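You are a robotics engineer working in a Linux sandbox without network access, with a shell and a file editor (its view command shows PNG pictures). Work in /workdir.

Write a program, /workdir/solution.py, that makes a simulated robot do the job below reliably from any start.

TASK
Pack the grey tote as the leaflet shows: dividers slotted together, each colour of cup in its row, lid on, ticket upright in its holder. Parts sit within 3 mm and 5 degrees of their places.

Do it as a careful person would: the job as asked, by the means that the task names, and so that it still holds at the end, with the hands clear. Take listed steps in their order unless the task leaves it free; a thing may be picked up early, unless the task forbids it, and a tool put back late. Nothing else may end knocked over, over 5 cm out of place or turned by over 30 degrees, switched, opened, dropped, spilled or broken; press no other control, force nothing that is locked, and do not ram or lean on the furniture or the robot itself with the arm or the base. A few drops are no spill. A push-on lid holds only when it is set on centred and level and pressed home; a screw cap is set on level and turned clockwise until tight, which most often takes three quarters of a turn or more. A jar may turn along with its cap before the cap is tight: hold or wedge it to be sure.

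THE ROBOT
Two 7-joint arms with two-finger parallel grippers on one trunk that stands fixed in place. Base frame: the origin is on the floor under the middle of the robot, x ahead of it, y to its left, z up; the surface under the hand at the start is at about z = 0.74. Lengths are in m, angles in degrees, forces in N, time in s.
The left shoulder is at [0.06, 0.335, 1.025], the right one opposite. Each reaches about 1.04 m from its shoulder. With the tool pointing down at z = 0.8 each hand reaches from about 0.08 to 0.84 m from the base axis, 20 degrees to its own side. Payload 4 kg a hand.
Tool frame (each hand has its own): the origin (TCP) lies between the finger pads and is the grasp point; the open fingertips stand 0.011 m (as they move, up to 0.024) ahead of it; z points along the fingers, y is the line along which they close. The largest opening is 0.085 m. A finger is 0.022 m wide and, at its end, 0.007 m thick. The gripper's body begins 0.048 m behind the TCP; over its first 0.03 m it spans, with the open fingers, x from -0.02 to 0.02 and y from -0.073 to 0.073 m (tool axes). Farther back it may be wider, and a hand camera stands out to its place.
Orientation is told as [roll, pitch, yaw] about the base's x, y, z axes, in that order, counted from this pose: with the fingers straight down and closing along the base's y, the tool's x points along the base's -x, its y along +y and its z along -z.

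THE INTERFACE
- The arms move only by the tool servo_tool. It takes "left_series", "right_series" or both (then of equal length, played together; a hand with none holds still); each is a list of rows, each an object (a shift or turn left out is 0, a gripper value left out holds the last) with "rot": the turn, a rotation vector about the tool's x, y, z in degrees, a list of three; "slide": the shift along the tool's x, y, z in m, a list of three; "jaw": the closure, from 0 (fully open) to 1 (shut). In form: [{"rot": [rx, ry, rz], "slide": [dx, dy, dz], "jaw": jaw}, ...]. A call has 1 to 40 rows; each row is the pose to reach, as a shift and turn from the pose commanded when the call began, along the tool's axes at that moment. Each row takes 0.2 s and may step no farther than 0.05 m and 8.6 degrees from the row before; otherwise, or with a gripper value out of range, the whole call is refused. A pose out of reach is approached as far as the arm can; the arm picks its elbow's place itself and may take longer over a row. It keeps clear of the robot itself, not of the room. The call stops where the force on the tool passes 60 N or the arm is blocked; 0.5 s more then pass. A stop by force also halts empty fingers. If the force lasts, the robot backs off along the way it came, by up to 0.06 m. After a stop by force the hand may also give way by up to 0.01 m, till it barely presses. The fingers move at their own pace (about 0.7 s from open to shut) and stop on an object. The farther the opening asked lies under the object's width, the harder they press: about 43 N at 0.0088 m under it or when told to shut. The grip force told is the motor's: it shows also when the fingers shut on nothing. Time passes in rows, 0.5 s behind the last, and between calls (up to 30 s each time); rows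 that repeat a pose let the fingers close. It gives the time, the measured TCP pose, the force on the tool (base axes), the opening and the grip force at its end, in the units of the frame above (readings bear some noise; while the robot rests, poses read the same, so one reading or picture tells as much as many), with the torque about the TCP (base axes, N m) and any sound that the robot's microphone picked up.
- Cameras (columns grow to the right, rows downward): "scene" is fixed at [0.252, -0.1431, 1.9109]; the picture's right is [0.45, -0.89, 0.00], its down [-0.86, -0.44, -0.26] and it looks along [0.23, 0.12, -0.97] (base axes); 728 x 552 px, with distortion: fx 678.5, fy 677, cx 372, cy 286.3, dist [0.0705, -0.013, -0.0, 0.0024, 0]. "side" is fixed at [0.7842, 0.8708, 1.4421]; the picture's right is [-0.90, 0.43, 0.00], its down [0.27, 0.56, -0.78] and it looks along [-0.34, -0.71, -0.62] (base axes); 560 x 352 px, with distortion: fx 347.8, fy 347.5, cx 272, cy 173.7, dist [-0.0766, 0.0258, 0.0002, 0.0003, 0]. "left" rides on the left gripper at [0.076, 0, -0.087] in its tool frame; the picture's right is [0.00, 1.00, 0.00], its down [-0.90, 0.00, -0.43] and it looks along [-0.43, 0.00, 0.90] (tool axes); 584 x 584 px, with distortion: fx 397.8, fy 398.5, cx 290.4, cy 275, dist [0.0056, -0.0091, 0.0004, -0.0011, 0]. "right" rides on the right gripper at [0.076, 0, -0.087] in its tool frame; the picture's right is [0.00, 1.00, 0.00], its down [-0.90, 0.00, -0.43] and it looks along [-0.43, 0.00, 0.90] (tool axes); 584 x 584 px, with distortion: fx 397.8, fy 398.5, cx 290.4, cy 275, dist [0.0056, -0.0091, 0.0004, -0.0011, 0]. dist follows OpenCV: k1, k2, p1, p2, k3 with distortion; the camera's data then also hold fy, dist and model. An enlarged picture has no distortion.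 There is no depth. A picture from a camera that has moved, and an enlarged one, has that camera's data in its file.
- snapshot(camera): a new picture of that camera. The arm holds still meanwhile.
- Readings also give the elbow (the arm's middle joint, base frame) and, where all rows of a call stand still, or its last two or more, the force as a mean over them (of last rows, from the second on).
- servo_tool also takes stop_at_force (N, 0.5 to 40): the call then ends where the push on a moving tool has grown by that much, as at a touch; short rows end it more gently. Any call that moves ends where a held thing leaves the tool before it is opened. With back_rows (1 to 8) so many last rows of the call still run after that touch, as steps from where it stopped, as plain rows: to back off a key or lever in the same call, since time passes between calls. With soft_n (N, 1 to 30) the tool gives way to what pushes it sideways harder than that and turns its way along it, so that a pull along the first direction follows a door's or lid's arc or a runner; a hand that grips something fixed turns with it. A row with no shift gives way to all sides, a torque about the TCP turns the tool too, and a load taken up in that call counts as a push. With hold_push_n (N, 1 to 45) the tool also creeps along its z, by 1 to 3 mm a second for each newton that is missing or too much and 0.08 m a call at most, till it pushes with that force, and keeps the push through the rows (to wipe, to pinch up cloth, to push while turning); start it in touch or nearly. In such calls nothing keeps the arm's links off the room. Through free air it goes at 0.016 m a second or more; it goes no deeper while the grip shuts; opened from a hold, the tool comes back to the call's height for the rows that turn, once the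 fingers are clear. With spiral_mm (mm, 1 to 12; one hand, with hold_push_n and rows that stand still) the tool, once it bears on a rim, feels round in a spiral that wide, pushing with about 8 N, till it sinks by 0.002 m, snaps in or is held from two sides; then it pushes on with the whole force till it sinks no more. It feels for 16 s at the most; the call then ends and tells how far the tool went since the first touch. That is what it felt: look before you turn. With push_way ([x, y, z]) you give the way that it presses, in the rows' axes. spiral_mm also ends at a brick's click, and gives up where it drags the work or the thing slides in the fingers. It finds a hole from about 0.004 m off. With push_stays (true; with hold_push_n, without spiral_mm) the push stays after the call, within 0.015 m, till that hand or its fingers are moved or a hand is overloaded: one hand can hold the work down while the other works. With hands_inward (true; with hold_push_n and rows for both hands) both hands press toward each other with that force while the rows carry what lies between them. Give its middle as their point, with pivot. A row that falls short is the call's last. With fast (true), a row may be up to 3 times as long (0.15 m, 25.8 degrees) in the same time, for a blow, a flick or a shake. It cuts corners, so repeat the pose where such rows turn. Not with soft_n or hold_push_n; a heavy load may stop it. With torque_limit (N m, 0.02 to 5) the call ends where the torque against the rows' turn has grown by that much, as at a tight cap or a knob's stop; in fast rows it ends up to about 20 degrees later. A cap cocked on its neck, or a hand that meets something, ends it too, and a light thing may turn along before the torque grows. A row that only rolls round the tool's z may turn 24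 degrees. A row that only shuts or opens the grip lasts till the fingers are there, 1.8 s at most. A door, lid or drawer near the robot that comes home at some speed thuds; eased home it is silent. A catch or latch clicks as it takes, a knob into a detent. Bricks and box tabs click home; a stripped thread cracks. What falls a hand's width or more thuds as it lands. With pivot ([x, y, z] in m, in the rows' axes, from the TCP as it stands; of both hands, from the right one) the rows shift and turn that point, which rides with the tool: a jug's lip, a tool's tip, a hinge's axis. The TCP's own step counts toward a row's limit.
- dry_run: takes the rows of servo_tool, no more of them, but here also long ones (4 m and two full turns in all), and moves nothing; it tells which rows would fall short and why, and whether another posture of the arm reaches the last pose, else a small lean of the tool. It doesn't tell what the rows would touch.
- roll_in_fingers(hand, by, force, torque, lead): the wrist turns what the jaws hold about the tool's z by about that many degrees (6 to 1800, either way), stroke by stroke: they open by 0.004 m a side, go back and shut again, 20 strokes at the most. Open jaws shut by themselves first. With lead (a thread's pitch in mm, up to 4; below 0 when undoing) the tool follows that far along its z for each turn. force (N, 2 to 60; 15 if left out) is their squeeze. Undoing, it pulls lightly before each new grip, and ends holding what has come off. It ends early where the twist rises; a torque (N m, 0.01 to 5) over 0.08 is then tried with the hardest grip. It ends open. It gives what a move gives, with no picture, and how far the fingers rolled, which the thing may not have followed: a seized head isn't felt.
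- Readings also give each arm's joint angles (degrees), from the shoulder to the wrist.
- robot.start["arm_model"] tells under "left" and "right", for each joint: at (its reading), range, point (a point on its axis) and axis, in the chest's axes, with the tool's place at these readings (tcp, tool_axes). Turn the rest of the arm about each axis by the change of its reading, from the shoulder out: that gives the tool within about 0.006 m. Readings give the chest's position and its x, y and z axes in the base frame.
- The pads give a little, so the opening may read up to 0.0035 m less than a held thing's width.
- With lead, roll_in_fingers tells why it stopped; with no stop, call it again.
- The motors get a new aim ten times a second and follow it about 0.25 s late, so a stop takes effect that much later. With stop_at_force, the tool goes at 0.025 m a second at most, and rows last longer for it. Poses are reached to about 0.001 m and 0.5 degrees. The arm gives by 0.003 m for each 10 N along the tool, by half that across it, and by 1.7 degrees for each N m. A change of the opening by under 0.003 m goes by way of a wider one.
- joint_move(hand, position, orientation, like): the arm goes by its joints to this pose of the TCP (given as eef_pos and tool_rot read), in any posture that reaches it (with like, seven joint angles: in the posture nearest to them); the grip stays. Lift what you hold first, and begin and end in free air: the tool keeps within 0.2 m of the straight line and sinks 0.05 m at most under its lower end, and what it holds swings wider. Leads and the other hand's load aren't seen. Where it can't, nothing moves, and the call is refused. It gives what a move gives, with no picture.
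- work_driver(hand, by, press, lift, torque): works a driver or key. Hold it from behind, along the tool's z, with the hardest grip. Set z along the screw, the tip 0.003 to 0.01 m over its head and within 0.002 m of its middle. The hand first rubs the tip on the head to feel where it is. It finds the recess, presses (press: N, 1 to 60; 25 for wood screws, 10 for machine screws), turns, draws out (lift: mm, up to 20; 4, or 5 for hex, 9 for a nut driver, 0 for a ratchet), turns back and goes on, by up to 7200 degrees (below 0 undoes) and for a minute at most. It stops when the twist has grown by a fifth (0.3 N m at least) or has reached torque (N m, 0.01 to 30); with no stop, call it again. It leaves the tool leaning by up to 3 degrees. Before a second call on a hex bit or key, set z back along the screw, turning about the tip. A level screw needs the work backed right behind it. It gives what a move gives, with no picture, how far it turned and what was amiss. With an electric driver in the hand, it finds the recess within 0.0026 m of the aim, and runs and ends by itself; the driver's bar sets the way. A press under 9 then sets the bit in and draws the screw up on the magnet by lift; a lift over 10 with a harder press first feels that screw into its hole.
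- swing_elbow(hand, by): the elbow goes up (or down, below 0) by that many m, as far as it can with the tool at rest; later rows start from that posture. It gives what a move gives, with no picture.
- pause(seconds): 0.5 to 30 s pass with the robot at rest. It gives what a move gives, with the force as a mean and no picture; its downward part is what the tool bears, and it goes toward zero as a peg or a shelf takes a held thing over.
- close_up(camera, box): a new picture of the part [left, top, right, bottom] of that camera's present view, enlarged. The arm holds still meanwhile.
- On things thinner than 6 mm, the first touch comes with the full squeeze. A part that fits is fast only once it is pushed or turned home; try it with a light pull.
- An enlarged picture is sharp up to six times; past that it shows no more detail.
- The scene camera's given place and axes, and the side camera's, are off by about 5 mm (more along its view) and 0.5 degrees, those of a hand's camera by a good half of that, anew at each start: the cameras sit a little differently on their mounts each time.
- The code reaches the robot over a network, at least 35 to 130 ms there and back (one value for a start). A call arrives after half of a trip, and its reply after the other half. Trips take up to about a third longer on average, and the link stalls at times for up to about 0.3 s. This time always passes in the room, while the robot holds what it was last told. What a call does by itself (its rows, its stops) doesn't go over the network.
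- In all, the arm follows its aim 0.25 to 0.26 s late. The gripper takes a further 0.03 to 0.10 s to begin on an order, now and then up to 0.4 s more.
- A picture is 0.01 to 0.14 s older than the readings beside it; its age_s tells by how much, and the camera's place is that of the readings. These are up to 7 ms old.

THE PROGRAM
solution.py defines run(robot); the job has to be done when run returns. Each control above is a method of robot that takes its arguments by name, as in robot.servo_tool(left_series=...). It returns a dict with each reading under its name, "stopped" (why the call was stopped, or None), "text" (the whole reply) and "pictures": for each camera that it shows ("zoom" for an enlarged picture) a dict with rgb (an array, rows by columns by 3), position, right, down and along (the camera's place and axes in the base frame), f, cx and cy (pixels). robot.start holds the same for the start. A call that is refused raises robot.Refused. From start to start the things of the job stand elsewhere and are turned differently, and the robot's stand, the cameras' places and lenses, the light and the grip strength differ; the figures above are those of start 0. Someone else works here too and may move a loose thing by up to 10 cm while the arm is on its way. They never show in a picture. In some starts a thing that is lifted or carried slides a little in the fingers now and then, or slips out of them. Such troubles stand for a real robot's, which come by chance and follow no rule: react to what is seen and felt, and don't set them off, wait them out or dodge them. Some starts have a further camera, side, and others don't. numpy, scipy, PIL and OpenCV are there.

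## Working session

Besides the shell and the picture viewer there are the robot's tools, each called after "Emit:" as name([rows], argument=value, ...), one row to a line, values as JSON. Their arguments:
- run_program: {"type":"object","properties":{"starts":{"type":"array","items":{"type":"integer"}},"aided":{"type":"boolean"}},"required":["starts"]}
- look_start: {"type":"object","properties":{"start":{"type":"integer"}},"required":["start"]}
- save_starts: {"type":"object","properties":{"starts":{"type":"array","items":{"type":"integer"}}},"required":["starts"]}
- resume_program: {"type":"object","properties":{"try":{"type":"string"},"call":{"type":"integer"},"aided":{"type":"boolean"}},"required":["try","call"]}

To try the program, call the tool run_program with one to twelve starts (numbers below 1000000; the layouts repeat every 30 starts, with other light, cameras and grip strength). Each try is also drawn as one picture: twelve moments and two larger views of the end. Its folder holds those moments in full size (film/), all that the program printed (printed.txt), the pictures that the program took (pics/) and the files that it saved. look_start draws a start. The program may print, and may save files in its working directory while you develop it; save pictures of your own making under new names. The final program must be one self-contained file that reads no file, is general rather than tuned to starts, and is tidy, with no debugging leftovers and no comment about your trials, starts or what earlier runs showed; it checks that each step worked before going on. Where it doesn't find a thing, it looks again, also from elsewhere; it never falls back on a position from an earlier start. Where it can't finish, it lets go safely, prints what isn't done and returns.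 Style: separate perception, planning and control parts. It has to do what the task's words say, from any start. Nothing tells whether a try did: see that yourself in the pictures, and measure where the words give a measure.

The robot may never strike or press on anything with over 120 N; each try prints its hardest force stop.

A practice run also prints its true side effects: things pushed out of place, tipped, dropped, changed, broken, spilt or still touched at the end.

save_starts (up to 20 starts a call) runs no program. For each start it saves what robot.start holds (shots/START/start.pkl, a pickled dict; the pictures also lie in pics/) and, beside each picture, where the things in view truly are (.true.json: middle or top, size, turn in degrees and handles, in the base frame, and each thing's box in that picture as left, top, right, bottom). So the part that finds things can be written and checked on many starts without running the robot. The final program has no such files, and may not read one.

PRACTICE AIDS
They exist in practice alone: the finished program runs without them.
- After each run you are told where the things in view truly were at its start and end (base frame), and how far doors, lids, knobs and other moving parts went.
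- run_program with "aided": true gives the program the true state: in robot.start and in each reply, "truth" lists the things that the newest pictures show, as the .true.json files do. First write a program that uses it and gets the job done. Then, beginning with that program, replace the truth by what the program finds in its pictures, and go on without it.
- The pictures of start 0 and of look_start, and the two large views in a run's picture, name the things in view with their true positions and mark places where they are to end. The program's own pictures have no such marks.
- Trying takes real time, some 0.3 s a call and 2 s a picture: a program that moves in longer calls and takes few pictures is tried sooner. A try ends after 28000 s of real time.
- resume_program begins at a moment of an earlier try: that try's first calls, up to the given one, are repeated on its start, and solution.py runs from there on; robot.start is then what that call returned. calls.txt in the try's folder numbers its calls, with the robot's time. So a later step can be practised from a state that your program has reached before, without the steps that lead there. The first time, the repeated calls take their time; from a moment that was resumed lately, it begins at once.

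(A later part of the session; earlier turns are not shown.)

```bash
cd /workdir && cat src/e_plan.py | tail -n +331
```

```text
    """The poses that a part of this kind cannot be told from."""
    count = 16 if kind == "cup" and abs(pose.R[2, 2]) > 0.9 else 2
    return [pose @ Pose.flat(0, 0, 0, 2 * np.pi * k / count) for k in range(count)]


# ---------------------------------------------------------------- transfers


@dataclass
class Transfer:
    """Which arm takes which part with which grip, and the stances in which it is taken and put.

    Without put, the part is to be handed to the other arm.
    """
    cost: float
    side: str
    part: Part
    grip: Grip
    taken: Pose
    put: Pose

    @property
    def load(self):
        """The part as it is held, with its pose in the tool frame."""
        askew = self.taken.inverse() @ self.part.pose if self.grip.scoops else Pose()
        return replace(self.part, pose=self.grip.tool.inverse() @ askew, place=None)


def easiest(side, poses, grip, terrain):
    """Cost and choice of the pose in which a part is easiest to get at with this grip."""
    options = []
    for pose in poses:
        tool = pose @ grip.tool
        cost = terrain.strain(side, tool.shifted(Z * 0.08))
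        if cost < np.inf:
            options.append((max(cost, terrain.strain(side, tool)), pose))
    best = np.inf, None
    for cost, pose in sorted(options, key=lambda option: option[0]):
        if cost >= best[0] - 0.1:
            break
        best = min(best, (cost + terrain.crowding(pose @ grip.tool, grip.free), pose), key=lambda option: option[0])
    return best


def disfavour(failed, part, side, grip):
    """The cost that failed transfers add to their like."""
    return (3 if part.stray else 1) * sum(0.3 * (old.side == side) + 0.3 * (old.grip is grip) + 0.5 for old in failed
                                          if old.grip not in RAKES and norm(old.part.middle - part.middle) < 0.02)


def plan_transfer(scene, parts, grips, places, failed):
    """The cheapest transfer of one of the parts to one of the places; None if there is none."""
    around_places = scene.terrain(without=parts[0] if len(parts) == 1 else None)
    putting = functools.cache(lambda side, grip: easiest(side, places, grip, around_places))
    best = None
    for part in parts:
        terrain = scene.terrain(without=part)
        for side, grip in itertools.product(SHOULDERS, grips):
            cost, taken = easiest(side, stances(part.kind, part.pose), grip, terrain)
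            cost += grip.cost + disfavour(failed, part, side, grip)
            limit = np.inf if best is None else best.cost
            if cost < limit and cost + putting(side, grip)[0] < limit:
                best = Transfer(cost + putting(side, grip)[0], side, part, grip, taken, putting(side, grip)[1])
    return best


def within_reach(scene, tote):
    """Whether all parts could be brought to a tote that stands here, even if it creeps a little."""
    def serves(side, grip, kind, pose):
        tools = [stance @ grip.tool for stance in stances(kind, pose)]
        return any(max(strain(side, tool), strain(side, tool.shifted(Z * 0.08))) < np.inf for tool in tools)

    places = DIVIDER_PLACES + [("cup", place) for _, place in CUP_PLACES] + [("lid", LID_PLACE), ("ticket", TICKET_PLACE)]
    for kind, place in places:
        sources = [] if kind == "cup" else [part.pose for part in scene.parts(kind) if part.upright]
        for creep in circle(0.012, 0, 3):
            if not any(all(serves(side, grip, kind, pose) for pose in [tote.shifted(creep) @ place] + sources)
                       for grip in GRIPS[kind] for side in SHOULDERS):
                return False
    return True


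def plan_haul(scene):
    """A short slide of the tote that brings all of it within reach; None if none is needed or will do."""
    if within_reach(scene, scene.tote):
        return None
    terrain, foot = replace(scene, tote=None).terrain(), cloud(corners(*block(TOTE)), 0.01)
    for length, aside in itertools.product((0.02, 0.032), signed(0, 25, 50)):
        goal = scene.tote.shifted(-level(aside) * length)
        if terrain.room(goal(foot), TABLE - MM) >= 8 * MM and within_reach(scene, goal):
            hauls = [Transfer(max(easiest(side, [pose], grip, terrain)[0] for pose in (scene.tote, goal))
                              + 10 * norm(np.cross(scene.tote.R @ grip.tool.p, level(aside))[2:]),
                              side, None, grip, scene.tote, goal) for side in SHOULDERS for grip in WALL_GRIPS]
            return min((haul for haul in hauls if haul.cost < np.inf), key=lambda haul: haul.cost, default=None)
    return None


def staging_spots(scene, place):
    """Free flat spots from which a standing cup can be taken to this place, the handiest first."""
    terrain = scene.terrain()
    ways = [(side, grip) for side, grip in itertools.product(SHOULDERS, INNER_GRIPS)
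            if easiest(side, stances("cup", place), grip, terrain)[0] < np.inf]
    spots = []
    for spot in scene.flats:
        if terrain.room(spot + circle(0.03, 0.02, 12), TABLE) >= 16 * MM:
            poses = stances("cup", Pose(spot))[::4]
            cost = min((grip.cost + terrain.strain(side, (pose @ grip.tool).shifted(Z * 0.08))
                        for side, grip in ways for pose in poses), default=np.inf)
            spots.append((cost + abs(spot[1] + 0.2), spot))
    chosen = []
    for cost, spot in sorted(spots, key=lambda item: item[0]):
        if cost < np.inf and len(chosen) < 10 and all(norm(spot - rival) > 0.055 for rival in chosen):
            chosen.append(spot)
    return chosen


def easy_to_stand(pose):
    """Whether an arm can take a cup that lies like this by a grip that also suits it when it stands."""
    tools = [stance @ grip.tool for stance in stances("cup", pose) for grip in OUTER_GRIPS[5:7]]
    return any(tool.R[2, 2] < 0 and strain(side, tool) < 0.2 for tool in tools for side in SHOULDERS)


def plan_staging(scene, cups, place, failed):
    """A transfer that makes one of the cups easier to take to its place; None if there is none."""
    spots = staging_spots(scene, place)
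    standing = [pose for spot in spots for pose in stances("cup", Pose(spot))[::2]]
    lying = [Pose.flat(*spot, yaw) @ ON_ITS_SIDE for spot in spots for yaw in signed(30, 90, 125)]
    lying = [stance for pose in lying if easy_to_stand(pose) for stance in stances("cup", pose)]
    upright = [cup for cup in cups if cup.upright]
    return ((upright and plan_transfer(scene, upright, INNER_GRIPS, standing, failed))
            or plan_transfer(scene, cups, OUTER_GRIPS, standing, failed)
            or plan_transfer(scene, cups, OUTER_GRIPS, lying, failed))


# ------------------------------------------------------------ fallen plates
# A divider that leans is pinched upright. A plate that lies is scooped up across its breadth and handed to
# the other arm, which takes it by its top. One that leaves no room for either is first raked into the open.

MEETING, WIDE = np.array([0.5, 0, 1.0]), 0.026
# A cost that a grip only comes to by failing again and again.
HOPELESS = 8


def bed(plate, share=0.0):
    """The frame under a fallen plate, x along the two edges that the fingers take, and the breadth it covers.

    From one of these edges to the other it follows this share of the plate's slope.
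    """
    along, slope = plate.pose.R.T[[2, 0] if plate.kind == "ticket" else [0, 2]]
    across = unit(np.cross(Z, along))
    across = unit(across * (1 - share) + slope * np.sign(slope @ across) * share)
    frame = Pose(plate.middle, np.column_stack([along, across, np.cross(along, across)]))
    points = frame.local(plate.solids[0])
    return frame @ Pose(Z * points[:, 2].min()), round(np.ptp(points[:, 1]), 3)


@functools.cache
def pinches(kind, free, depths):
    """Grips all along the top of a divider."""
    offsets = {"long divider": (0, 40, -40, 75, -75, 100, -100), "short divider": (0, 58, -58, 72, -72)}.get(kind, ())
    return [grip for depth in depths
            for grip in edge_grips(LONG[2], LONG[1], depth, offsets, free, (0.0015, 0.0045), 0.02 / depth)]


@functools.cache
def scoops(kind, breadth):
    """Grips across a plate that covers this breadth; there are none if it is too steep to stay between the pads."""
    full, offsets = {"long divider": (LONG[2], (30, 45, 75, 88, 100)), "short divider": (SHORT[2], (15, 45, 58, 70, 80)),
                     "ticket": (TICKET[0], (8, 20))}[kind]
    grips = edge_grips(0, breadth, 0, offsets + tuple(-offset for offset in offsets), breadth + 0.011,
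                       (0.7 * full, full + 2 * MM))
    return [replace(grip, hold=0.0, scoops=True) for grip in grips if grip.tool.tilt > 155 * DEG and breadth > 0.85 * full]


def holds_on(plate):
    """The frames in which a plate may be taken hold of, each with its grips.

    A scoop can follow a plate's slope only where that is perched, with room under its lower edge.
    """
    kind, (under, breadth) = plate.kind, bed(plate)
    if plate.upright:
        yield plate.pose, pinches(kind, 0.0095, (0.013, 0.007, 0.024))
    if 10 * DEG < plate.pose.tilt < 55 * DEG:
        yield under, pinches(kind, breadth + 0.008, (0.031, 0.024))
    perched = plate.solids[0][:, 2].min() > TABLE + 2 * BOARD and 0.4 < abs(plate.pose.R[2, 2]) < 0.92
    for under, breadth in (bed(plate, share) for share in ((0, 0.5, 0.75, 1) if perched else (0,))):
        yield under, scoops(kind, breadth)


def roomy(terrain, plate, frame, grips, failed=()):
    """Transfers that begin with those of the grips for which there is room in this frame, also while they shut."""
    options = []
    for side, grip, stance in itertools.product(SHOULDERS, grips, stances(plate.kind, frame)):
        cost = easiest(side, [stance.shifted(Z * 5 * MM * grip.scoops)], grip, terrain)[0]
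        shutting = () if grip.scoops else (grip.free / 2, grip.reads[1])
        if cost < np.inf and all(terrain.crowding(stance @ grip.tool, opening) < np.inf for opening in shutting):
            cost += grip.cost + 2 * frame.tilt + disfavour(failed, plate, side, grip)
            options.append(Transfer(cost, side, plate, grip, stance, None))
    return options


def plan_handover(terrain, side, load, opening, places):
    """The tool pose in which this arm holds out its load, and the other's transfer from there; None if there is none."""
    other, hand, points = opposite(side), KDTree(bulk(opening)), bulk(opening, load)
    inward = unit(SHOULDERS[other] - SHOULDERS[side])
    offers = [Pose(MEETING, pointing(twist * DEG, np.cross(inward, Z) * lean * DEG))
              for twist in range(0, 360, 20) for lean in (25, 40, 55, 70)]
    offers = [(terrain.strain(side, offer), offer) for offer in offers if terrain.room(offer(points)) >= 16 * MM]
    options = []
    grips = GRIPS[load.kind] + pinches(load.kind, 0.012, (0.024,))
    for grip, stance in itertools.product(grips, stances(load.kind, load.pose)):
        cost, put = easiest(other, places, grip, terrain)
        gap = hand.query((stance @ grip.tool)(bulk(WIDE)), distance_upper_bound=0.03)[0].min()
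        for effort, offer in offers if cost < np.inf and gap > 0.012 else ():
            tool = offer @ stance @ grip.tool
            if effort < np.inf and tool.R[2, 2] < 0 and (wrist(tool) - wrist(offer)) @ inward > 0.3:
                effort += max(terrain.strain(other, tool @ Pose(-Z * back)) for back in (0, 0.08))
                options.append((offer, Transfer(cost + grip.cost + effort + 0.01 / gap, other, load, grip, offer @ stance, put)))
    return min((option for option in options if option[1].cost < np.inf), key=lambda option: option[1].cost, default=None)


def plan_salvage(scene, plate, places, failed):
    """The cheapest hold on a plate with which it can be put in or else handed over; None if there is none."""
    terrain = scene.terrain(without=plate)
    options = [option for frame, grips in holds_on(plate) for option in roomy(terrain, plate, frame, grips, failed)]
    for option in sorted(options, key=lambda option: option.cost)[:50]:
        side, grip = option.side, option.grip
        option.put = None if grip.scoops else easiest(side, places, grip, terrain)[1]
        if option.put or plan_handover(terrain, side, option.load, np.mean(grip.reads), places):
            return option
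    return None


def plan_rake(scene, plate, failed):
    """A drag with the shut fingertips, best one that is new, meets nothing and ends where there is room for a hold."""
    terrain, (under, breadth) = scene.terrain(without=plate), bed(plate)
    length = TICKET[2] if plate.kind == "ticket" else PLATES[plate.kind][0]
    spot = Pose.flat(*(plate.middle + Z * (plate.middle - under.p)[2] * min(1, 0.02 / breadth)), under.yaw)
    foot = under(patch((length, breadth), 4 * MM, count=40))
    tried = [unit(old.put.p - old.taken.p) for old in failed if old.grip in RAKES]

    def drawback(shift):
        met = sum(terrain.overlap(foot + step) for step in np.linspace(0 * Z, shift, round(norm(shift) / 0.005)))
        room = any(roomy(terrain, plate, frame.shifted(shift), grips[:30]) for frame, grips in holds_on(plate))
        return (10 * norm(shift) + 2 * sum(way @ unit(shift) > 0.8 for way in tried) + met / MM + (not room)
                + 30 * max(0, 0.02 - scene.inland(plate.middle + shift)))

    starts = [spot @ Pose.flat(offset * length, 0, 0, quarter * np.pi / 2)
              for offset in (0, -0.15, 0.15, -0.4, 0.4) for quarter in range(4)]
    shifts = [level(under.yaw + eighth * np.pi / 4) * far for far in (0.02, 0.04) for eighth in range(8)]
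    least = min(scene.inland(plate.middle), -0.05)
    for shift in sorted((shift for shift in shifts if scene.inland(plate.middle + shift) > least), key=drawback):
        rakes = [Transfer(max(easiest(side, [start.shifted(shift * share)], grip, terrain)[0] for share in (0, 0.5, 1))
                          + grip.cost + 40 * norm(start.p - spot.p), side, plate, grip, start, start.shifted(shift))
                 for side in SHOULDERS for grip in RAKES for start in starts]
        best = min(rakes, key=lambda rake: rake.cost)
        if best.cost < np.inf:
            return best
    return None


def plan_fetch(scene, parts, places, failed):
    """The next move that brings one of the parts towards one of the places; None if there is none.

    The tote has to be clear first. Then go the parts that stand, and plates from the front, as
    that leaves the most room round one that has fallen.
    """
    parts = [part for part in parts if part.stray and scene.within_tote(part)] or parts
    plates = sorted((part for part in parts if part.kind in PLATES), key=lambda plate: plate.middle[0])
    groups = [[plate] for plate in plates] or [parts]
    plans = itertools.chain(
        (plan_transfer(scene, [part for part in group if part.upright], GRIPS[parts[0].kind], places, failed)
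         for group in groups),
        (plan_salvage(scene, plate, places, failed) for plate in sorted(plates, key=lambda plate: plate.pose.tilt)),
        (plan_rake(scene, plate, failed) for plate in plates if plate.stray))
    plan = None
    for plan in filter(None, plans):
        if plan.cost < HOPELESS:
            break
    return plan
```

```bash
cd /workdir && head -290 src/j_job.py
```

```text
# ================================================================== the job

# How far from its place a part may be seen to sit: at first, and when it has been put in anew.
NEAR, NEAR_ENOUGH = 2 * MM, 2.5 * MM
# How far a hand has to stand off a part's middle for its camera to see the part's end.
PEEKS = {"long divider": 0.029}

# ------------------------------------------------------------- looking about


def towards(side, pose, axis):
    """That one of the two directions along an axis of the pose which is nearer to the arm's shoulder."""
    way = unit(pose.R @ axis * (1, 1, 0))
    return way if way @ (SHOULDERS[side] - pose.p) > 0 else -way


def broadside(pose):
    """The twists at which the pose's x axis lies across the picture."""
    return [pose.yaw + np.pi / 2, pose.yaw - np.pi / 2]


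class Scout:
    """Keeps the scene up to date by looking."""

    SWEEP = {"left": ((0.78, 0.4), (0.5, 0.52), (0.45, 0.33), (0.58, 0.1)),
             "right": ((0.5, -0.42), (0.82, -0.44), (0.82, -0.12), (0.5, -0.1))}
    SLANTS = ((-0.1, 0, 0), (-0.3, 0.3, 0), (-0.25, -0.3, 0))

    def __init__(self, mover):
        self.mover, self.scene = mover, mover.scene
        self.sweeps, self.leads = itertools.count(), []

    def sweep(self):
        """Pictures of the whole table, each time from somewhat elsewhere."""
        slant, views = self.SLANTS[next(self.sweeps) % len(self.SLANTS)], []
        for side, spots in self.SWEEP.items():
            arm = self.mover.arm(side)
            views += [self.mover.look_at(arm, (*spot, TABLE), 0.48, slant, opening=0.085) for spot in spots]
        return views

    def orbit(self, side):
        """Pictures of the tote from all round, with the hand turned all ways."""
        arm, tote = self.mover.arm(side), self.scene.tote
        ahead, aside = heading(tote.p - SHOULDERS[side]), tote.R[:, 1]
        return [self.mover.look_at(arm, tote(Z * TOTE[2]), distance, aside * slant, [ahead + roll * DEG])
                for roll, distance, slant in ((270, 0.26, 0), (225, 0.33, 0.6), (180, 0.24, 0), (180, 0.42, 0),
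                                              (135, 0.33, -0.6), (90, 0.26, 0))]

    def get_bearings(self):
        """Finds the tote, learns from it how the cameras sit, and then finds the parts."""
        scene, views = self.scene, self.sweep()
        lid = find_lid(views)
        scene.tote, scene.loose = find_tote(views, Ground(cell=3 * MM), lid), [lid] if lid else []
        scene.leaflet = scene.leaflet or find_leaflet([view.without(*scene.large_things()) for view in views])
        if scene.tote is None or scene.leaflet is None:
            raise Setback("the tote or the leaflet is not in sight")
        close = self.orbit("right") + self.orbit("left")
        mounts = [arm.mount for arm in self.mover.arms.values()]
        fit = fit_edges(views + close, tote_edges, scene.tote, slack(6, 6, 0.3, 0.05, 0.05, 2), 16, mounts)
        for mount in mounts:
            mount.known = fit.good(0.75)
            mount.error = mount.error if mount.known else Pose()
        if not fit.good(0.75):
            raise Setback("the pictures of the tote disagree")
        scene.tote = Pose.flat(*fit.pose.p[:2], TABLE, fit.pose.yaw)
        self.find_holder(views + close)
        self.take_stock(views)

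    def find_holder(self, views):
        """Turns the tote's frame so that the ticket holder is on its -y wall."""
        turns = [self.scene.tote, self.scene.tote @ HALF_TURN]
        if not any((holder_darkness(views, tote) or 1) < 0.65 for tote in turns):
            for tote in turns:
                side = "left" if tote.R[1, 1] < 0 else "right"
                views.append(self.mover.look_at(self.mover.arm(side), tote(TICKET_PLACE.p), 0.25, -0.5 * tote.R[:, 1]))
        self.scene.tote = min(turns, key=lambda tote: holder_darkness(views, tote) or 0.85)

    def take_stock(self, views):
        """Lists anew the parts that are not packed yet; plates are easily overlooked, so the known ones are kept."""
        scene, ground = self.scene, Ground()
        scene.loose = [part for part in scene.loose if part.kind in PLATES] + list(filter(None, [find_lid(views)]))
        for plate in filter(None, find_standing_dividers(views, ground) + [find_standing_ticket(views, ground)]):
            known = [part for part in scene.loose + scene.packed if part.kind == plate.kind]
            if len(known) < COUNTS[plate.kind] and not scene.within_tote(plate) \
                    and not any(coincide(plate, other) for other in known):
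                scene.add(plate)
                scene.pegs += map(plate.pose, PEGS[plate.kind])
                self.leads.append(plate.pose)
        cups = find_cups(views, ground, scene.large_things())
        scene.loose += [cup for cup in cups if not scene.within_tote(cup)]
        scene.border = min([scene.border] + [cup.middle[1] - 0.02 for cup in cups])
        scene.cloth = find_cloth(views)
        things = [part.middle[None] for part in scene.loose if part.upright] + [scene.leaflet(LEAFLET_WEDGE[:2])]
        scene.flats = find_flats(views, np.concatenate(things + [scene.tote(corners(*block(TOTE)))]))

    def look_again(self):
        views = self.sweep()
        self.follow_tote(self.mover.arm("right"), views[-1])
        self.take_stock(views)

    def views_across(self, spot, yaw):
        """Views of a spot from above and from either side of this heading."""
        arm, pose = self.mover.arm("left" if spot[1] > 0 else "right"), Pose.flat(*spot, yaw)
        views = [self.mover.look_at(arm, spot, 0.3, towards(arm.side, pose, Y) * slant, broadside(pose))
                 for slant in (0, 0.55, -0.45)]
        return [view.without(*self.scene.screens()) for view in views]

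    def seek_plate(self, kind):
        """Looks closely for a fallen plate, where plates were lost and in the tote; tells whether it found one."""
        scene, searched = self.scene, []
        others = [part for part in scene.loose + scene.packed if part.kind in DIVIDERS]
        known = [part.solids[0] for part in others] + [scene.tote(wall[wall[:, 2] > 0]) for wall in TOTE_WALLS]
        for lead in self.leads[:3] + [scene.tote] + self.leads[3:]:
            spot = np.append(lead.p[:2], TABLE + 0.02)
            if len(searched) < 5 and all(norm(spot - old) > 0.06 for old in searched):
                searched.append(spot)
                plate = find_stray_plate(self.views_across(spot, lead.yaw), kind, spot, others, known)
                if plate:
                    scene.add(plate)
                    return True
        return False

    def search(self, part, origin=None):
        """Looks for a part that is not at its pose; it may have been lost on its way from the origin."""
        if part.kind in PLATES:
            way = np.linspace(part.middle, part.middle if origin is None else origin, 3)
            self.leads = [Pose.flat(*spot, part.pose.yaw) for spot in way] + self.leads
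        if part.kind not in PLATES or not self.seek_plate(part.kind):
            self.look_again()

    def parts(self, name):
        """The loose parts of this name; looks for them if none is known, and measures stray ones anew."""
        if not self.scene.parts(name):
            self.look_again()
        if not self.scene.parts(name) and not (name in PLATES and self.seek_plate(name)):
            raise Setback(f"no {name} is in sight")
        for plate in [part for part in self.scene.parts(name) if part.stray]:
            self.measure(plate, self.views_across(plate.middle, plate.pose.yaw))
        return self.scene.parts(name)

    def follow_tote(self, arm, view):
        """Measures the tote in this view, or else from higher up; tells whether the view sufficed."""
        scene = self.scene
        tote = track_tote([view], scene.tote, scene.covered)
        if tote is not None:
            scene.move_tote(tote)
            return True
        self.look_at_tote(arm)
        return False

    def look_at_tote(self, arm, distance=0.36, twists=None):
        scene = self.scene
        views = [self.mover.look_at(arm, scene.tote(Z * TOTE[2]), distance, twists=twists)]
        ground = Ground(scene.tote.p, (0.3, 0.3), 3 * MM)
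        found = find_tote(views, ground, None, scene.tote.yaw + np.arange(-45, 46, 2.5) * DEG)
        tote = found and track_tote(views, found, scene.covered)
        if tote is None:
            raise Setback("the tote is not in sight")
        scene.move_tote(tote)

    def close_views(self, arm, part):
        """Views from which a loose part can be measured well."""
        if part.kind == "cup":
            return [] if part.upright else [self.mover.look_at(arm, part.middle, 0.22)]
        across = towards(arm.side, part.pose, Y)
        slants = {"ticket": (0.5, -0.4), "lid": (0.5, -0.1)}.get(part.kind, (0,))
        return [self.mover.look_at(arm, part.middle, 0.22 if part.kind == "ticket" else 0.3, across * slant,
                                   broadside(part.pose)) for slant in slants]

    def measure(self, part, views):
        """Updates the part's pose from close views; gives the shift from its old pose."""
        pose = remeasure(part, views)
        if pose is None:
            self.scene.remove(part)
            self.search(part)
            raise Setback(f"the {part.name} is no longer where it was")
        shift, part.pose = pose @ part.pose.inverse(), pose
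        return shift

    def inspect(self, part):
        """Measures a packed part against the tote; forgets it if it is not in its place."""
        arm = self.mover.arm_at(self.scene.tote.p)
        if part.kind in DIVIDERS:
            slant = 0.9 * towards(arm.side, part.pose, Y)
            views = [self.mover.look_at(arm, part.middle, 0.3, slant, broadside(part.pose))]
        elif part.kind != "cup":
            views = self.close_views(arm, part)
        elif norm((arm.tool.p - part.middle)[:2]) < 0.015:
            views = [arm.look()]
        else:
            views = [self.mover.look_at(arm, part.middle, 0.22)]
        if part.kind != "lid":
            self.follow_tote(arm, views[-1])
        pose = find_packed(part, views, self.scene.tote @ part.place)
        if pose is None:
            self.scene.remove(part)
            self.search(part)
            raise Setback(f"the {part.name} is not in its place")
        if part.kind == "lid" and pose.p[2] - TABLE - LID_PLACE.p[2] < NEAR:
            self.scene.move_tote(Pose.flat(*pose.p[:2], TABLE, pose.yaw))
        part.pose = pose

    def survey_cups(self):
        """Measures all packed cups from high over the tote; gives those that it cannot make out."""
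        scene, arm = self.scene, self.mover.arm_at(self.scene.tote.p)
        views = [self.mover.look_at(arm, scene.tote((x, 0, TOTE[2])), 0.27, twists=broadside(scene.tote))
                 for x in (-0.04, 0.04)]
        self.follow_tote(arm, views[-1])
        scene.move_tote(track_tote(views, scene.tote, False) or scene.tote)
        unseen = []
        for cup in [part for part in scene.packed if part.kind == "cup"]:
            pose = find_packed(cup, views, scene.tote @ cup.place)
            cup.pose = pose or cup.pose
            unseen += [] if pose else [cup]
        return unseen


# ------------------------------------------------------------------- packing


class Packer:
    """Does the job's steps; each one checks its own outcome."""

    def __init__(self, robot):
        self.scene = Scene()
        self.mover = Mover(robot, self.scene)
        self.scout = Scout(self.mover)
        self.errand, self.bound_for, self.failed = None, None, []

    def steps(self):
        yield "the first look round", self.begin
        yield "bringing the tote within reach", self.draw_tote_near
        for kind, place in DIVIDER_PLACES:
            yield f"a {kind}", functools.partial(self.pack, kind, place, self.slot_divider)
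        for colour, place in CUP_PLACES:
            yield f"a {colour} cup", functools.partial(self.pack, f"{colour} cup", place, self.stand_cup)
        yield "the check of the cups", self.check_cups
        yield "the lid", functools.partial(self.pack, "lid", LID_PLACE, self.put_lid_on)
        yield "the ticket", functools.partial(self.pack, "ticket", TICKET_PLACE, self.slide_ticket_in)

    def begin(self):
        for arm in self.mover.arms.values():
            self.mover.park(arm)
            arm.raise_elbow()
        self.scout.get_bearings()

    def draw_tote_near(self):
        """Slides the empty tote a little by one of its walls, if a place in it is hard to reach."""
        haul = None if self.failed else plan_haul(self.scene)
        if haul:
            self.errand, arm = haul, self.mover.arm(haul.side)
            self.scout.look_at_tote(arm)
            self.mover.hover(arm, self.scene.tote @ haul.grip.tool, haul.grip.free)
            self.grasp(arm, haul.grip, self.scene.tote, 0.02, "tote")
            arm.feel(arm.aim.shifted(haul.put.p - haul.taken.p), 15)
            self.free(arm)
            self.scout.look_at_tote(arm)

    def pack(self, name, place, put_in):
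        """Sees to it that a part of this name sits in this place; one that sits badly is put in anew."""
        for within in (NEAR, NEAR, NEAR_ENOUGH):
            if self.sits(place, within):
                return
            self.fill(name, place, put_in)
        if not self.sits(place, NEAR_ENOUGH):
            raise Setback(f"the {name} does not come to sit in its place")

    def fill(self, name, place, put_in):
        transfer = self.choose(name, place)
        arm = self.take(transfer, place)
        if transfer.put is None:
            arm, transfer = self.hand_over(arm, place)
        put_in(arm, transfer.put)
        self.release(arm, place)

    def sits(self, place, within):
        part = self.scene.occupant(place)
        if part is None:
            return False
        self.scout.inspect(part)
        if part.kind in DIVIDERS and not self.scene.seated(part, within):
            self.tamp(part)
        return self.scene.seated(part, within)

    def check_cups(self):
        unseen = self.scout.survey_cups()
        for colour, place in CUP_PLACES:
            cup = self.scene.occupant(place)
```

```bash
cd /workdir && tail -n +291 src/j_job.py
```

```text
            if cup is None or cup in unseen or not self.scene.seated(cup, NEAR_ENOUGH):
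                self.pack(f"{colour} cup", place, self.stand_cup)

    def choose(self, name, place):
        """Plans the transfer to a place, with put in the tote's frame; first shifts a part that is hard to get at."""
        for _ in range(5):
            scene, occupant = self.scene, self.scene.occupant(place)
            parts = [occupant] if occupant else self.scout.parts(name)
            kind, goal = parts[0].kind, scene.tote @ place
            transfer = plan_fetch(scene, parts, stances(kind, goal), self.failed)
            if transfer and transfer.grip in RAKES:
                self.rake(transfer)
            elif transfer:
                return replace(transfer, put=transfer.put and scene.tote.inverse() @ transfer.put)
            elif transfer := kind == "cup" and plan_staging(scene, parts, goal, self.failed):
                self.set_down(self.take(transfer), transfer.put)
            else:
                break
        self.scout.look_again()
        raise Setback(f"no arm can bring a {name} to its place")

    # ---- taking and leaving

    def take(self, transfer, place=None):
        """Measures a part from close by, grips it and lifts it clear; a stray one has just been measured."""
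        self.errand, self.bound_for = transfer, place
        arm, part, grip = self.mover.arm(transfer.side), transfer.part, transfer.grip
        if part.stray:
            self.mover.hover(arm, transfer.taken @ grip.tool, grip.free)
        else:
            views = self.scout.close_views(arm, part)
            if views:
                transfer.taken = self.scout.measure(part, views) @ transfer.taken
            self.mover.hover(arm, transfer.taken @ grip.tool, grip.free, PEEKS.get(part.kind, 0))
            transfer.taken = self.scout.measure(part, views + [arm.look()]) @ transfer.taken
        up = transfer.taken.R[:, 2] if part.stray else Z
        lowest = ((transfer.taken @ grip.tool)(bulk(grip.free)) @ up).min()
        self.grasp(arm, grip, transfer.taken, (np.concatenate(part.solids) @ up).max() + 6 * MM - lowest, part.name, up)
        self.scene.remove(part)
        arm.load = transfer.load
        self.mover.lift(arm)
        arm.check_hold()
        return arm

    def grasp(self, arm, grip, pose, clearance, name, up=Z):
        """Comes down on the thing at this pose and shuts the fingers on it; for a scoop they feel for the floor."""
        goal = pose @ grip.tool
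        if arm.lower(goal, clearance, 6, up) > (8 * MM if grip.scoops else 3 * MM):
            raise Setback(f"the fingers met something on their way to the {name}")
        if grip.scoops:
            arm.feel(goal.shifted(-up * 6 * MM), 3, 2 * MM)
        else:
            arm.settle(goal)
        arm.grip = grip
        arm.set_fingers(grip.hold)
        if not arm.holds():
            raise Setback(f"the fingers missed the {name}")

    def rake(self, transfer):
        """Drags a stray plate along under the shut fingertips, and finds it again."""
        self.failed.append(transfer)
        arm, plate = self.mover.arm(transfer.side), transfer.part
        goal, shift = transfer.taken @ transfer.grip.tool, transfer.put.p - transfer.taken.p
        self.mover.hover(arm, goal, 0.0)
        arm.lower(goal.shifted(-Z * 8 * MM), 0.03, 3)
        arm.rub(np.linspace(0.1 * shift, shift, 10), 4)
        self.mover.lift(arm)
        self.scene.remove(plate)
        self.scout.search(replace(plate, pose=plate.pose.shifted(shift)))

    def hand_over(self, giver, place):
        """Passes a plate to the other arm; gives that arm and its transfer to the place."""
        scene, load = self.scene, giver.load
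        plan = plan_handover(scene.terrain(), giver.side, load, giver.opening, stances(load.kind, scene.tote @ place))
        if plan is None:
            raise Setback(f"the {load.name} cannot be handed over")
        offer, transfer = plan
        self.mover.travel(giver, [offer])
        giver.check_hold()
        seen = giver.tool @ load.pose
        if giver.grip.scoops:
            seen = held_plate(giver.look(), load.kind, seen)
        taker, grip = self.mover.arms[transfer.side], transfer.grip
        stance = seen @ (offer @ load.pose).inverse() @ transfer.taken
        self.mover.travel(taker, [stance @ grip.tool @ Pose(-Z * 0.08)], WIDE)
        try:
            self.grasp(taker, grip, stance, 0.035, load.name, stance.R[:, 2])
        except Setback:
            self.step_back(taker, WIDE)
            raise
        taker.load, giver.load = replace(load, pose=grip.tool.inverse()), None
        self.errand = replace(transfer, part=replace(load, place=place), taken=transfer.put)
        self.step_back(giver, giver.grip.free)
        if taker.wound:
            taker.unwind()
        taker.check_hold()
        return taker, replace(transfer, put=scene.tote.inverse() @ transfer.put)

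    def step_back(self, arm, opening):
        """Opens a hand that is close to the other one and takes it away."""
        arm.grip = None
        arm.set_fingers(opening)
        arm.move(arm.aim @ Pose(-Z * 0.1), stride=0.012)
        self.mover.park(arm)

    def release(self, arm, place=None):
        """Lets go of the load and lifts the hand."""
        self.scene.add(replace(arm.load, pose=arm.tool @ arm.load.pose, place=place, stray=arm.load.stray and not place))
        arm.load = self.errand = None
        self.free(arm)

    def free(self, arm):
        grip, arm.grip = arm.grip, None
        if grip is not None:
            arm.set_fingers(grip.free)
        self.mover.lift(arm)

    def set_down(self, arm, pose, place=None):
        """Leaves the load at this pose; a plate has to find the gap between its pegs."""
        goal = (pose @ arm.grip.tool).shifted(-Z * 1.5 * MM)
        self.mover.hover(arm, goal)
        arm.check_hold()
        if arm.lower(goal, 0.028, 10 if arm.load.kind in DIVIDERS else 4) > 9 * MM and arm.load.kind in PLATES:
            arm.thread(goal, pose.R[:, 1], 4, 9 * MM)
        self.release(arm, place)

    def bring(self, arm, put):
        """Brings the load over its place in the tote, which is measured from there; gives the last view."""
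        for _ in range(3):
            self.mover.hover(arm, self.scene.tote @ put @ arm.grip.tool, peek=PEEKS.get(arm.load.kind, 0))
            arm.check_hold()
            view = arm.look()
            if self.scout.follow_tote(arm, view.without(arm.tool(arm.load.solids[0]))):
                return view
        raise Setback("the tote does not stay in place")

    # ---- putting each kind of part in

    def slot_divider(self, arm, put):
        """A divider that catches on the mouths of its slots is worked in with small circles."""
        self.bring(arm, put)
        goal = (self.scene.tote @ put @ arm.grip.tool).shifted(-Z * 2 * MM)
        if arm.lower(goal, TOTE[2] + 8 * MM, 15) > 14 * MM:
            arm.rub([*circle(2 * MM, 0, 6)] * 5 + [0 * Z], 10)
        if arm.tool.p[2] - goal.p[2] > 14 * MM:
            raise Setback(f"the {arm.load.name} does not go in")
        arm.press(15)

    def tamp(self, divider):
        """Presses a divider home with the shut fingertips, and takes its height from them."""
        transfer = plan_transfer(self.scene, [divider], TAMPERS, stances(divider.kind, divider.pose), ())
        if transfer:
            arm, home = self.mover.arm(transfer.side), self.scene.tote @ divider.place
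            goal = Pose.flat(*home.p, transfer.taken.yaw) @ transfer.grip.tool
            self.mover.hover(arm, goal, 0.0)
            arm.lower(goal.shifted(-Z * 2 * MM), 0.035, 8)
            divider.pose = home.shifted(Z * (arm.press(20, 12) - goal.p[2]))
            self.mover.lift(arm)

    def stand_cup(self, arm, put):
        view = self.bring(arm, put)
        expected = arm.tool @ arm.load.pose
        seen = held_cup(view, expected)
        foot = arm.tool.R.T @ (seen(Z * 0.01) - expected(Z * 0.01))
        goal = (self.scene.tote @ put @ arm.grip.tool @ Pose(-foot)).shifted(Z * MM)
        if arm.lower(goal, TOTE[2] + 3 * MM, 4) > 8 * MM:
            raise Setback(f"the {arm.load.name} does not go in")
        arm.settle(Pose((*goal.p[:2], arm.tool.p[2]), goal.R))

    def put_lid_on(self, arm, put):
        """The lid blinds its hand's camera; if it has been on before, the other hand looks for the tote."""
        if self.errand.part.place:
            self.scout.look_at_tote(self.mover.arm(opposite(arm.side)))
            self.mover.arm(arm.side)
        goal = self.scene.tote @ put @ arm.grip.tool
        self.mover.hover(arm, goal)
        arm.check_hold()
        arm.lower(goal.shifted(-Z * 3 * MM), 0.02, 15)
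        arm.press(25)

    def slide_ticket_in(self, arm, put):
        """Takes the ticket down past the lid's edge at a distance, and then along the tote's wall."""
        self.scout.look_at_tote(arm, 0.3, [lean_and_twist(arm.side, self.scene.tote @ put @ arm.grip.tool)[1]])
        tote, upright = self.scene.tote, Pose.flat(*put.p, put.yaw)
        goal = (tote @ upright @ arm.grip.tool).shifted(tote.R @ (0, -0.4 * MM, -MM))
        rim = HOLDER_HIGH[2] - put.p[2] + MM
        beside = goal.shifted(tote.R @ (0, -3 * MM, rim + MM))
        self.mover.hover(arm, beside)
        arm.check_hold()
        if arm.lower(beside.shifted(Z * 0.012), 0.028, 3.5) < 0.008:
            arm.feel(beside, 3.5, 3 * MM)
            if arm.thread(goal, tote.R[:, 0], 5, rim - 8 * MM):
                arm.feel(tote @ put @ arm.grip.tool, 4, 3 * MM)
                return
        raise Setback("the ticket does not go in")

    # ---- after a setback

    def regroup(self, trouble):
        """Empties the hands: what they still hold goes back to where it came from, or else straight down."""
        errand, self.errand = self.errand, None
        if errand and not isinstance(trouble, Lost):
            self.failed.append(errand)
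        for arm, way_out in itertools.product(self.mover.arms.values(), (self.take_back, self.put_down)):
            try:
                if arm.may_hold() and not isinstance(trouble, Lost):
                    way_out(arm, errand)
                if arm.load:
                    self.write_off(arm, errand)
                self.free(arm)
            except Setback as more:
                print(f"while recovering: {more}")
                trouble = more

    def take_back(self, arm, errand):
        """The load may hang askew by now, so it is lifted higher than usual."""
        self.mover.lift(self.mover.arm(arm.side), spare=0.04)
        self.set_down(arm, errand.taken, errand.part.place)

    @staticmethod
    def put_down(arm, _):
        with contextlib.suppress(Setback):
            arm.feel(Pose((*arm.tool.p[:2], TABLE), arm.tool.R), 3)

    def write_off(self, arm, errand):
        """Notes where a lost part has most likely come down, or looks for it."""
        lost, arm.load, place = replace(arm.load, pose=arm.tool @ arm.load.pose), None, self.bound_for
        self.free(arm)
        if place and norm((lost.pose.p - self.scene.tote(place.p))[:2]) < 0.02:
            self.scene.add(replace(lost, pose=self.scene.tote @ place, place=place, stray=False))
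        elif lost.kind not in PLATES and norm((lost.pose.p - errand.taken.p)[:2]) < 0.03:
            self.scene.add(errand.part)
        else:
            self.scout.search(lost, errand.taken.p)

    def attempt(self, name, step):
        """Tries a step until it works or has failed too often; tells whether it worked."""
        self.errand, self.failed = None, []
        for _ in range(8):
            try:
                step()
                return True
            except Setback as trouble:
                print(f"{name}: {trouble}")
                self.regroup(trouble)
        return False

    def withdraw(self):
        for arm in self.mover.arms.values():
            try:
                self.mover.park(arm)
            except Setback as trouble:
                print(f"parking: {trouble}")


def run(robot):
    packer = Packer(robot)
    steps = list(packer.steps())
    while steps and packer.attempt(*steps[0]):
        steps.pop(0)
    packer.withdraw()
    print("Not done: " + ", ".join(name for name, _ in steps) if steps else "The tote is packed.")
```

```bash
cd /workdir && cat src/g_control.py
```

```text
# ================================================================== control


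class Setback(Exception):
    """A step went wrong; the scene has to be looked at again before going on."""


class Lost(Setback):
    """What the hand held has left it."""


def jaw_for(opening):
    """The closure that gives this opening."""
    return float(np.interp(opening / MM, (0, 13, 16.7, 25.5, 34.4, 55.5, 59.5, 85), (1, 0.845, 0.8, 0.7, 0.6, 0.35, 0.3, 0)))


class Arm:
    """One arm: its readings, its moves and its camera.

    Rows count from the commanded pose, which is not told; aim estimates it. Each
    move ends with an error of its own, so aim takes over only a share of that.
    """

    def __init__(self, robot, side):
        self.robot, self.side, self.mount = robot, side, Mount()
        self.load, self.grip = None, None
        self.read(robot.start)
        self.aim = self.tool

    def read(self, reply):
        def value(name):
            return reply[f"{self.side}_{name}"]

        axes = Rotation.from_euler("xyz", value("tool_rot"), degrees=True).as_matrix()
        self.tool = Pose(value("eef_pos"), axes @ DOWN)
        self.opening, self.force = value("width"), np.array(value("wrist_force"))
        self.elbow, self.joints = np.array(value("elbow")), np.array(value("joint angles")) * DEG
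        roll = self.joints[6]
        self.twist = bearing(self.side, self.tool) + np.pi + (-roll if self.side == "left" else roll)

    @property
    def sag(self):
        """How far the elbow has swung away from straight up, about the line from shoulder to wrist."""
        way = unit(wrist(self.tool) - SHOULDERS[self.side])
        return angle_between(np.cross(way, self.elbow - SHOULDERS[self.side]), np.cross(way, Z))

    @property
    def wound(self):
        """Whether the arm is twisted in itself, which brings its joints to their stops early."""
        return np.abs(self.joints[[0, 2, 4]]).max() > 95 * DEG

    @property
    def bulk(self):
        return bulk(self.opening, self.load)

    def order(self, control, **arguments):
        try:
            reply = control(**arguments)
        except self.robot.Refused as refusal:
            raise Setback(f"the {self.side} arm refused: {refusal}") from None
        self.read(reply)
        return reply

    def send(self, rows, **options):
        """Plays rows; tells why they were stopped, if they were."""
        reply = self.order(self.robot.servo_tool, **{f"{self.side}_series": rows}, **options)
        if reply["stopped"] or "hold_push_n" in options:
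            self.aim = self.tool
        if self.load and "left the tool" in (reply["stopped"] or ""):
            raise (Setback if self.holds() else Lost)(f"the {self.load.name} slipped in the fingers")
        return reply["stopped"]

    def follow(self, goals, stride, swivel, opening=None, **options):
        poses = list(path(self.side, self.aim, self.twist, goals, stride, swivel))
        for first in range(0, len(poses), 16):
            if len(poses) > 9 and not options and self.sag > 20 * DEG:
                self.raise_elbow()
            steps = [self.aim.step_to(pose) for pose in poses[first:first + 16]]
            rows = [{"slide": step[:3].tolist(), "rot": (step[3:] / DEG).tolist()} for step in steps]
            if opening is not None:
                rows[0]["jaw"] = jaw_for(opening)
            stopped = self.send(rows, **options)
            if stopped:
                return stopped
            self.aim = self.aim @ Pose.of(steps[-1])
        error = self.aim.step_to(self.tool)
        self.aim = self.aim @ Pose.of(error * (1 if norm(error[:3]) > 0.012 else 0.4 if len(poses) == 1 else 0.15))
        return None

    def move(self, *goals, stride=0.035, opening=None, within=0.02):
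        """Moves through free air by way of these poses."""
        stopped = self.follow(goals, stride, 7 * DEG, opening)
        if not stopped and norm(self.tool.p - goals[-1].p) > 0.012:
            self.raise_elbow()
            stopped = self.follow(goals[-1:], 0.01, 3 * DEG)
        if stopped or norm(self.tool.p - goals[-1].p) > within:
            raise Setback(f"the {self.side} arm did not get there: {stopped or 'it fell short'}")

    def feel(self, goal, force, stride=0.005):
        """Moves slowly to the goal; tells whether it met this force on the way."""
        return bool(self.follow([goal], stride, 3 * DEG, stop_at_force=force))

    def settle(self, goal, within=0.6 * MM):
        """Corrects what is left of the last move's error."""
        for _ in range(6):
            error = self.tool.step_to(goal)
            if norm(error[:3] @ self.tool.R[:2].T) < within and norm(error[:3]) < 2 * within \
                    and norm(error[3:]) < 0.3 * DEG:
                break
            self.move(goal, stride=0.005)

    def lower(self, goal, clearance, force, up=Z):
        """Comes straight down on the goal, slowly over the last stretch; gives the height that is left."""
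        above = goal.shifted(up * clearance)
        self.move(above, stride=0.012)
        self.settle(above, MM)
        self.feel(goal, force, 0.02)
        return (self.tool.p - goal.p) @ up

    def thread(self, goal, way, span, within):
        """Feels for a narrow opening just under the load, up to span mm either way; tells whether it sank in."""
        height = self.tool.p[2] + 2 * MM
        for offset in [0] + sorted(range(-span, span + 1), key=abs):
            aim = goal.shifted(way * offset * MM)
            self.settle(Pose((*aim.p[:2], height), aim.R), 0.5 * MM)
            if not self.feel(aim.shifted(Z * (height - aim.p[2] - 8 * MM)), 3.5, 2 * MM):
                self.feel(aim, 5, 3 * MM)
            if self.tool.p[2] - goal.p[2] < within:
                return True
            height = self.tool.p[2] + 3 * MM
        return False

    def press(self, force, rows=6):
        """Presses straight down, then eases off; gives the height reached."""
        down = -Z @ self.tool.R
        self.send([{"slide": [0, 0, 0]}] * rows, hold_push_n=force, push_way=down.tolist())
        reached = self.tool.p[2]
        self.send([{"slide": (-down * force * 0.5 * MM).tolist()}])
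        return reached

    def rub(self, shifts, force):
        """Moves by way of these level shifts while it presses down."""
        rows = [{"slide": (shift @ self.aim.R).tolist()} for shift in shifts]
        self.send(rows, hold_push_n=force, push_way=(-Z @ self.aim.R).tolist())

    def set_fingers(self, opening):
        self.send([{"jaw": jaw_for(opening)}])

    def holds(self):
        return self.grip is not None and self.grip.reads[0] < self.opening < self.grip.reads[1]

    def may_hold(self):
        """Fingers that are spread within a cup can give way, so their opening does not prove that it is gone."""
        return self.load is not None and (self.holds() or self.grip.sunk > 0)

    def check_hold(self):
        if not self.may_hold():
            raise Lost(f"the {self.load.name} is not in the fingers")

    def raise_elbow(self):
        self.order(self.robot.swing_elbow, hand=self.side, by=0.15)

    def unwind(self):
        angles = Rotation.from_matrix(self.tool.R @ DOWN).as_euler("xyz", degrees=True)
        self.order(self.robot.joint_move, hand=self.side, position=self.tool.p.tolist(), orientation=angles.tolist(),
                   like=[0, 5, 0, 110, 0, 65, 0])
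        self.aim = self.tool

    def look(self):
        picture = self.robot.snapshot(camera=self.side)["pictures"][self.side]
        return View(picture, self.mount, self.opening, self.grip.sunk if self.load else 0.0)


class Mover:
    """Takes the arms about the scene, clear of what stands in it."""

    def __init__(self, robot, scene):
        self.scene = scene
        self.arms = {side: Arm(robot, side) for side in SHOULDERS}

    def arm(self, side):
        """The arm of this side, ready to work and with the other one out of its way."""
        if self.arms[side].wound and not self.arms[side].load:
            self.park(self.arms[side])
        self.park(self.arms[opposite(side)])
        return self.arms[side]

    def arm_at(self, spot):
        """The arm whose hand is nearest to this spot, with the other one out of its way."""
        return self.arm(min(self.arms, key=lambda side: norm((self.arms[side].tool.p - spot)[:2])))

    def park(self, arm):
        if norm(arm.tool.p - PARKS[arm.side].p) > 0.03:
            self.travel(arm, [PARKS[arm.side]])
            if arm.wound and not arm.load:
                arm.unwind()

    def lift(self, arm, spare=0.0):
        """Raises the hand until it and its load are clear of all things, with this height to spare."""
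        clear = self.scene.terrain().hover(arm.tool, arm.bulk).shifted(Z * spare)
        if clear.p[2] > arm.tool.p[2] + 8 * MM:
            arm.move(clear, stride=0.012)

    def travel(self, arm, goals, opening=None, within=0.02):
        """Goes to the first of the goals to which there is a clear way."""
        terrain = self.scene.terrain()
        points = arm.bulk if opening is None else np.concatenate([arm.bulk, bulk(opening)])
        if not terrain.room(arm.tool(points)):
            arm.move(terrain.hover(arm.tool, points), stride=0.012)
        for goal in itertools.islice(goals, 4):
            way = route(arm.side, arm.tool, arm.twist, goal, terrain, points)
            if way:
                return arm.move(*way, opening=opening, within=within)
        raise Setback(f"the {arm.side} arm has no clear way")

    def hover(self, arm, tool, opening=None, peek=0.0):
        """Goes over the pose; if it can, by peek along the tool's x from there."""
        terrain, points = self.scene.terrain(), arm.bulk if opening is None else bulk(opening)
        self.travel(arm, (terrain.hover(tool @ Pose(X * shift), points) for shift in (peek, 0)), opening)

    def look_at(self, arm, target, distance, slant=(0, 0, 0), twists=None, opening=None):
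        points = arm.bulk if opening is None else bulk(opening)
        self.travel(arm, viewpoints(arm.side, arm.tool, np.array(target), distance, self.scene.terrain(),
                                    points, slant, twists), opening, 0.08)
        return arm.look()
```

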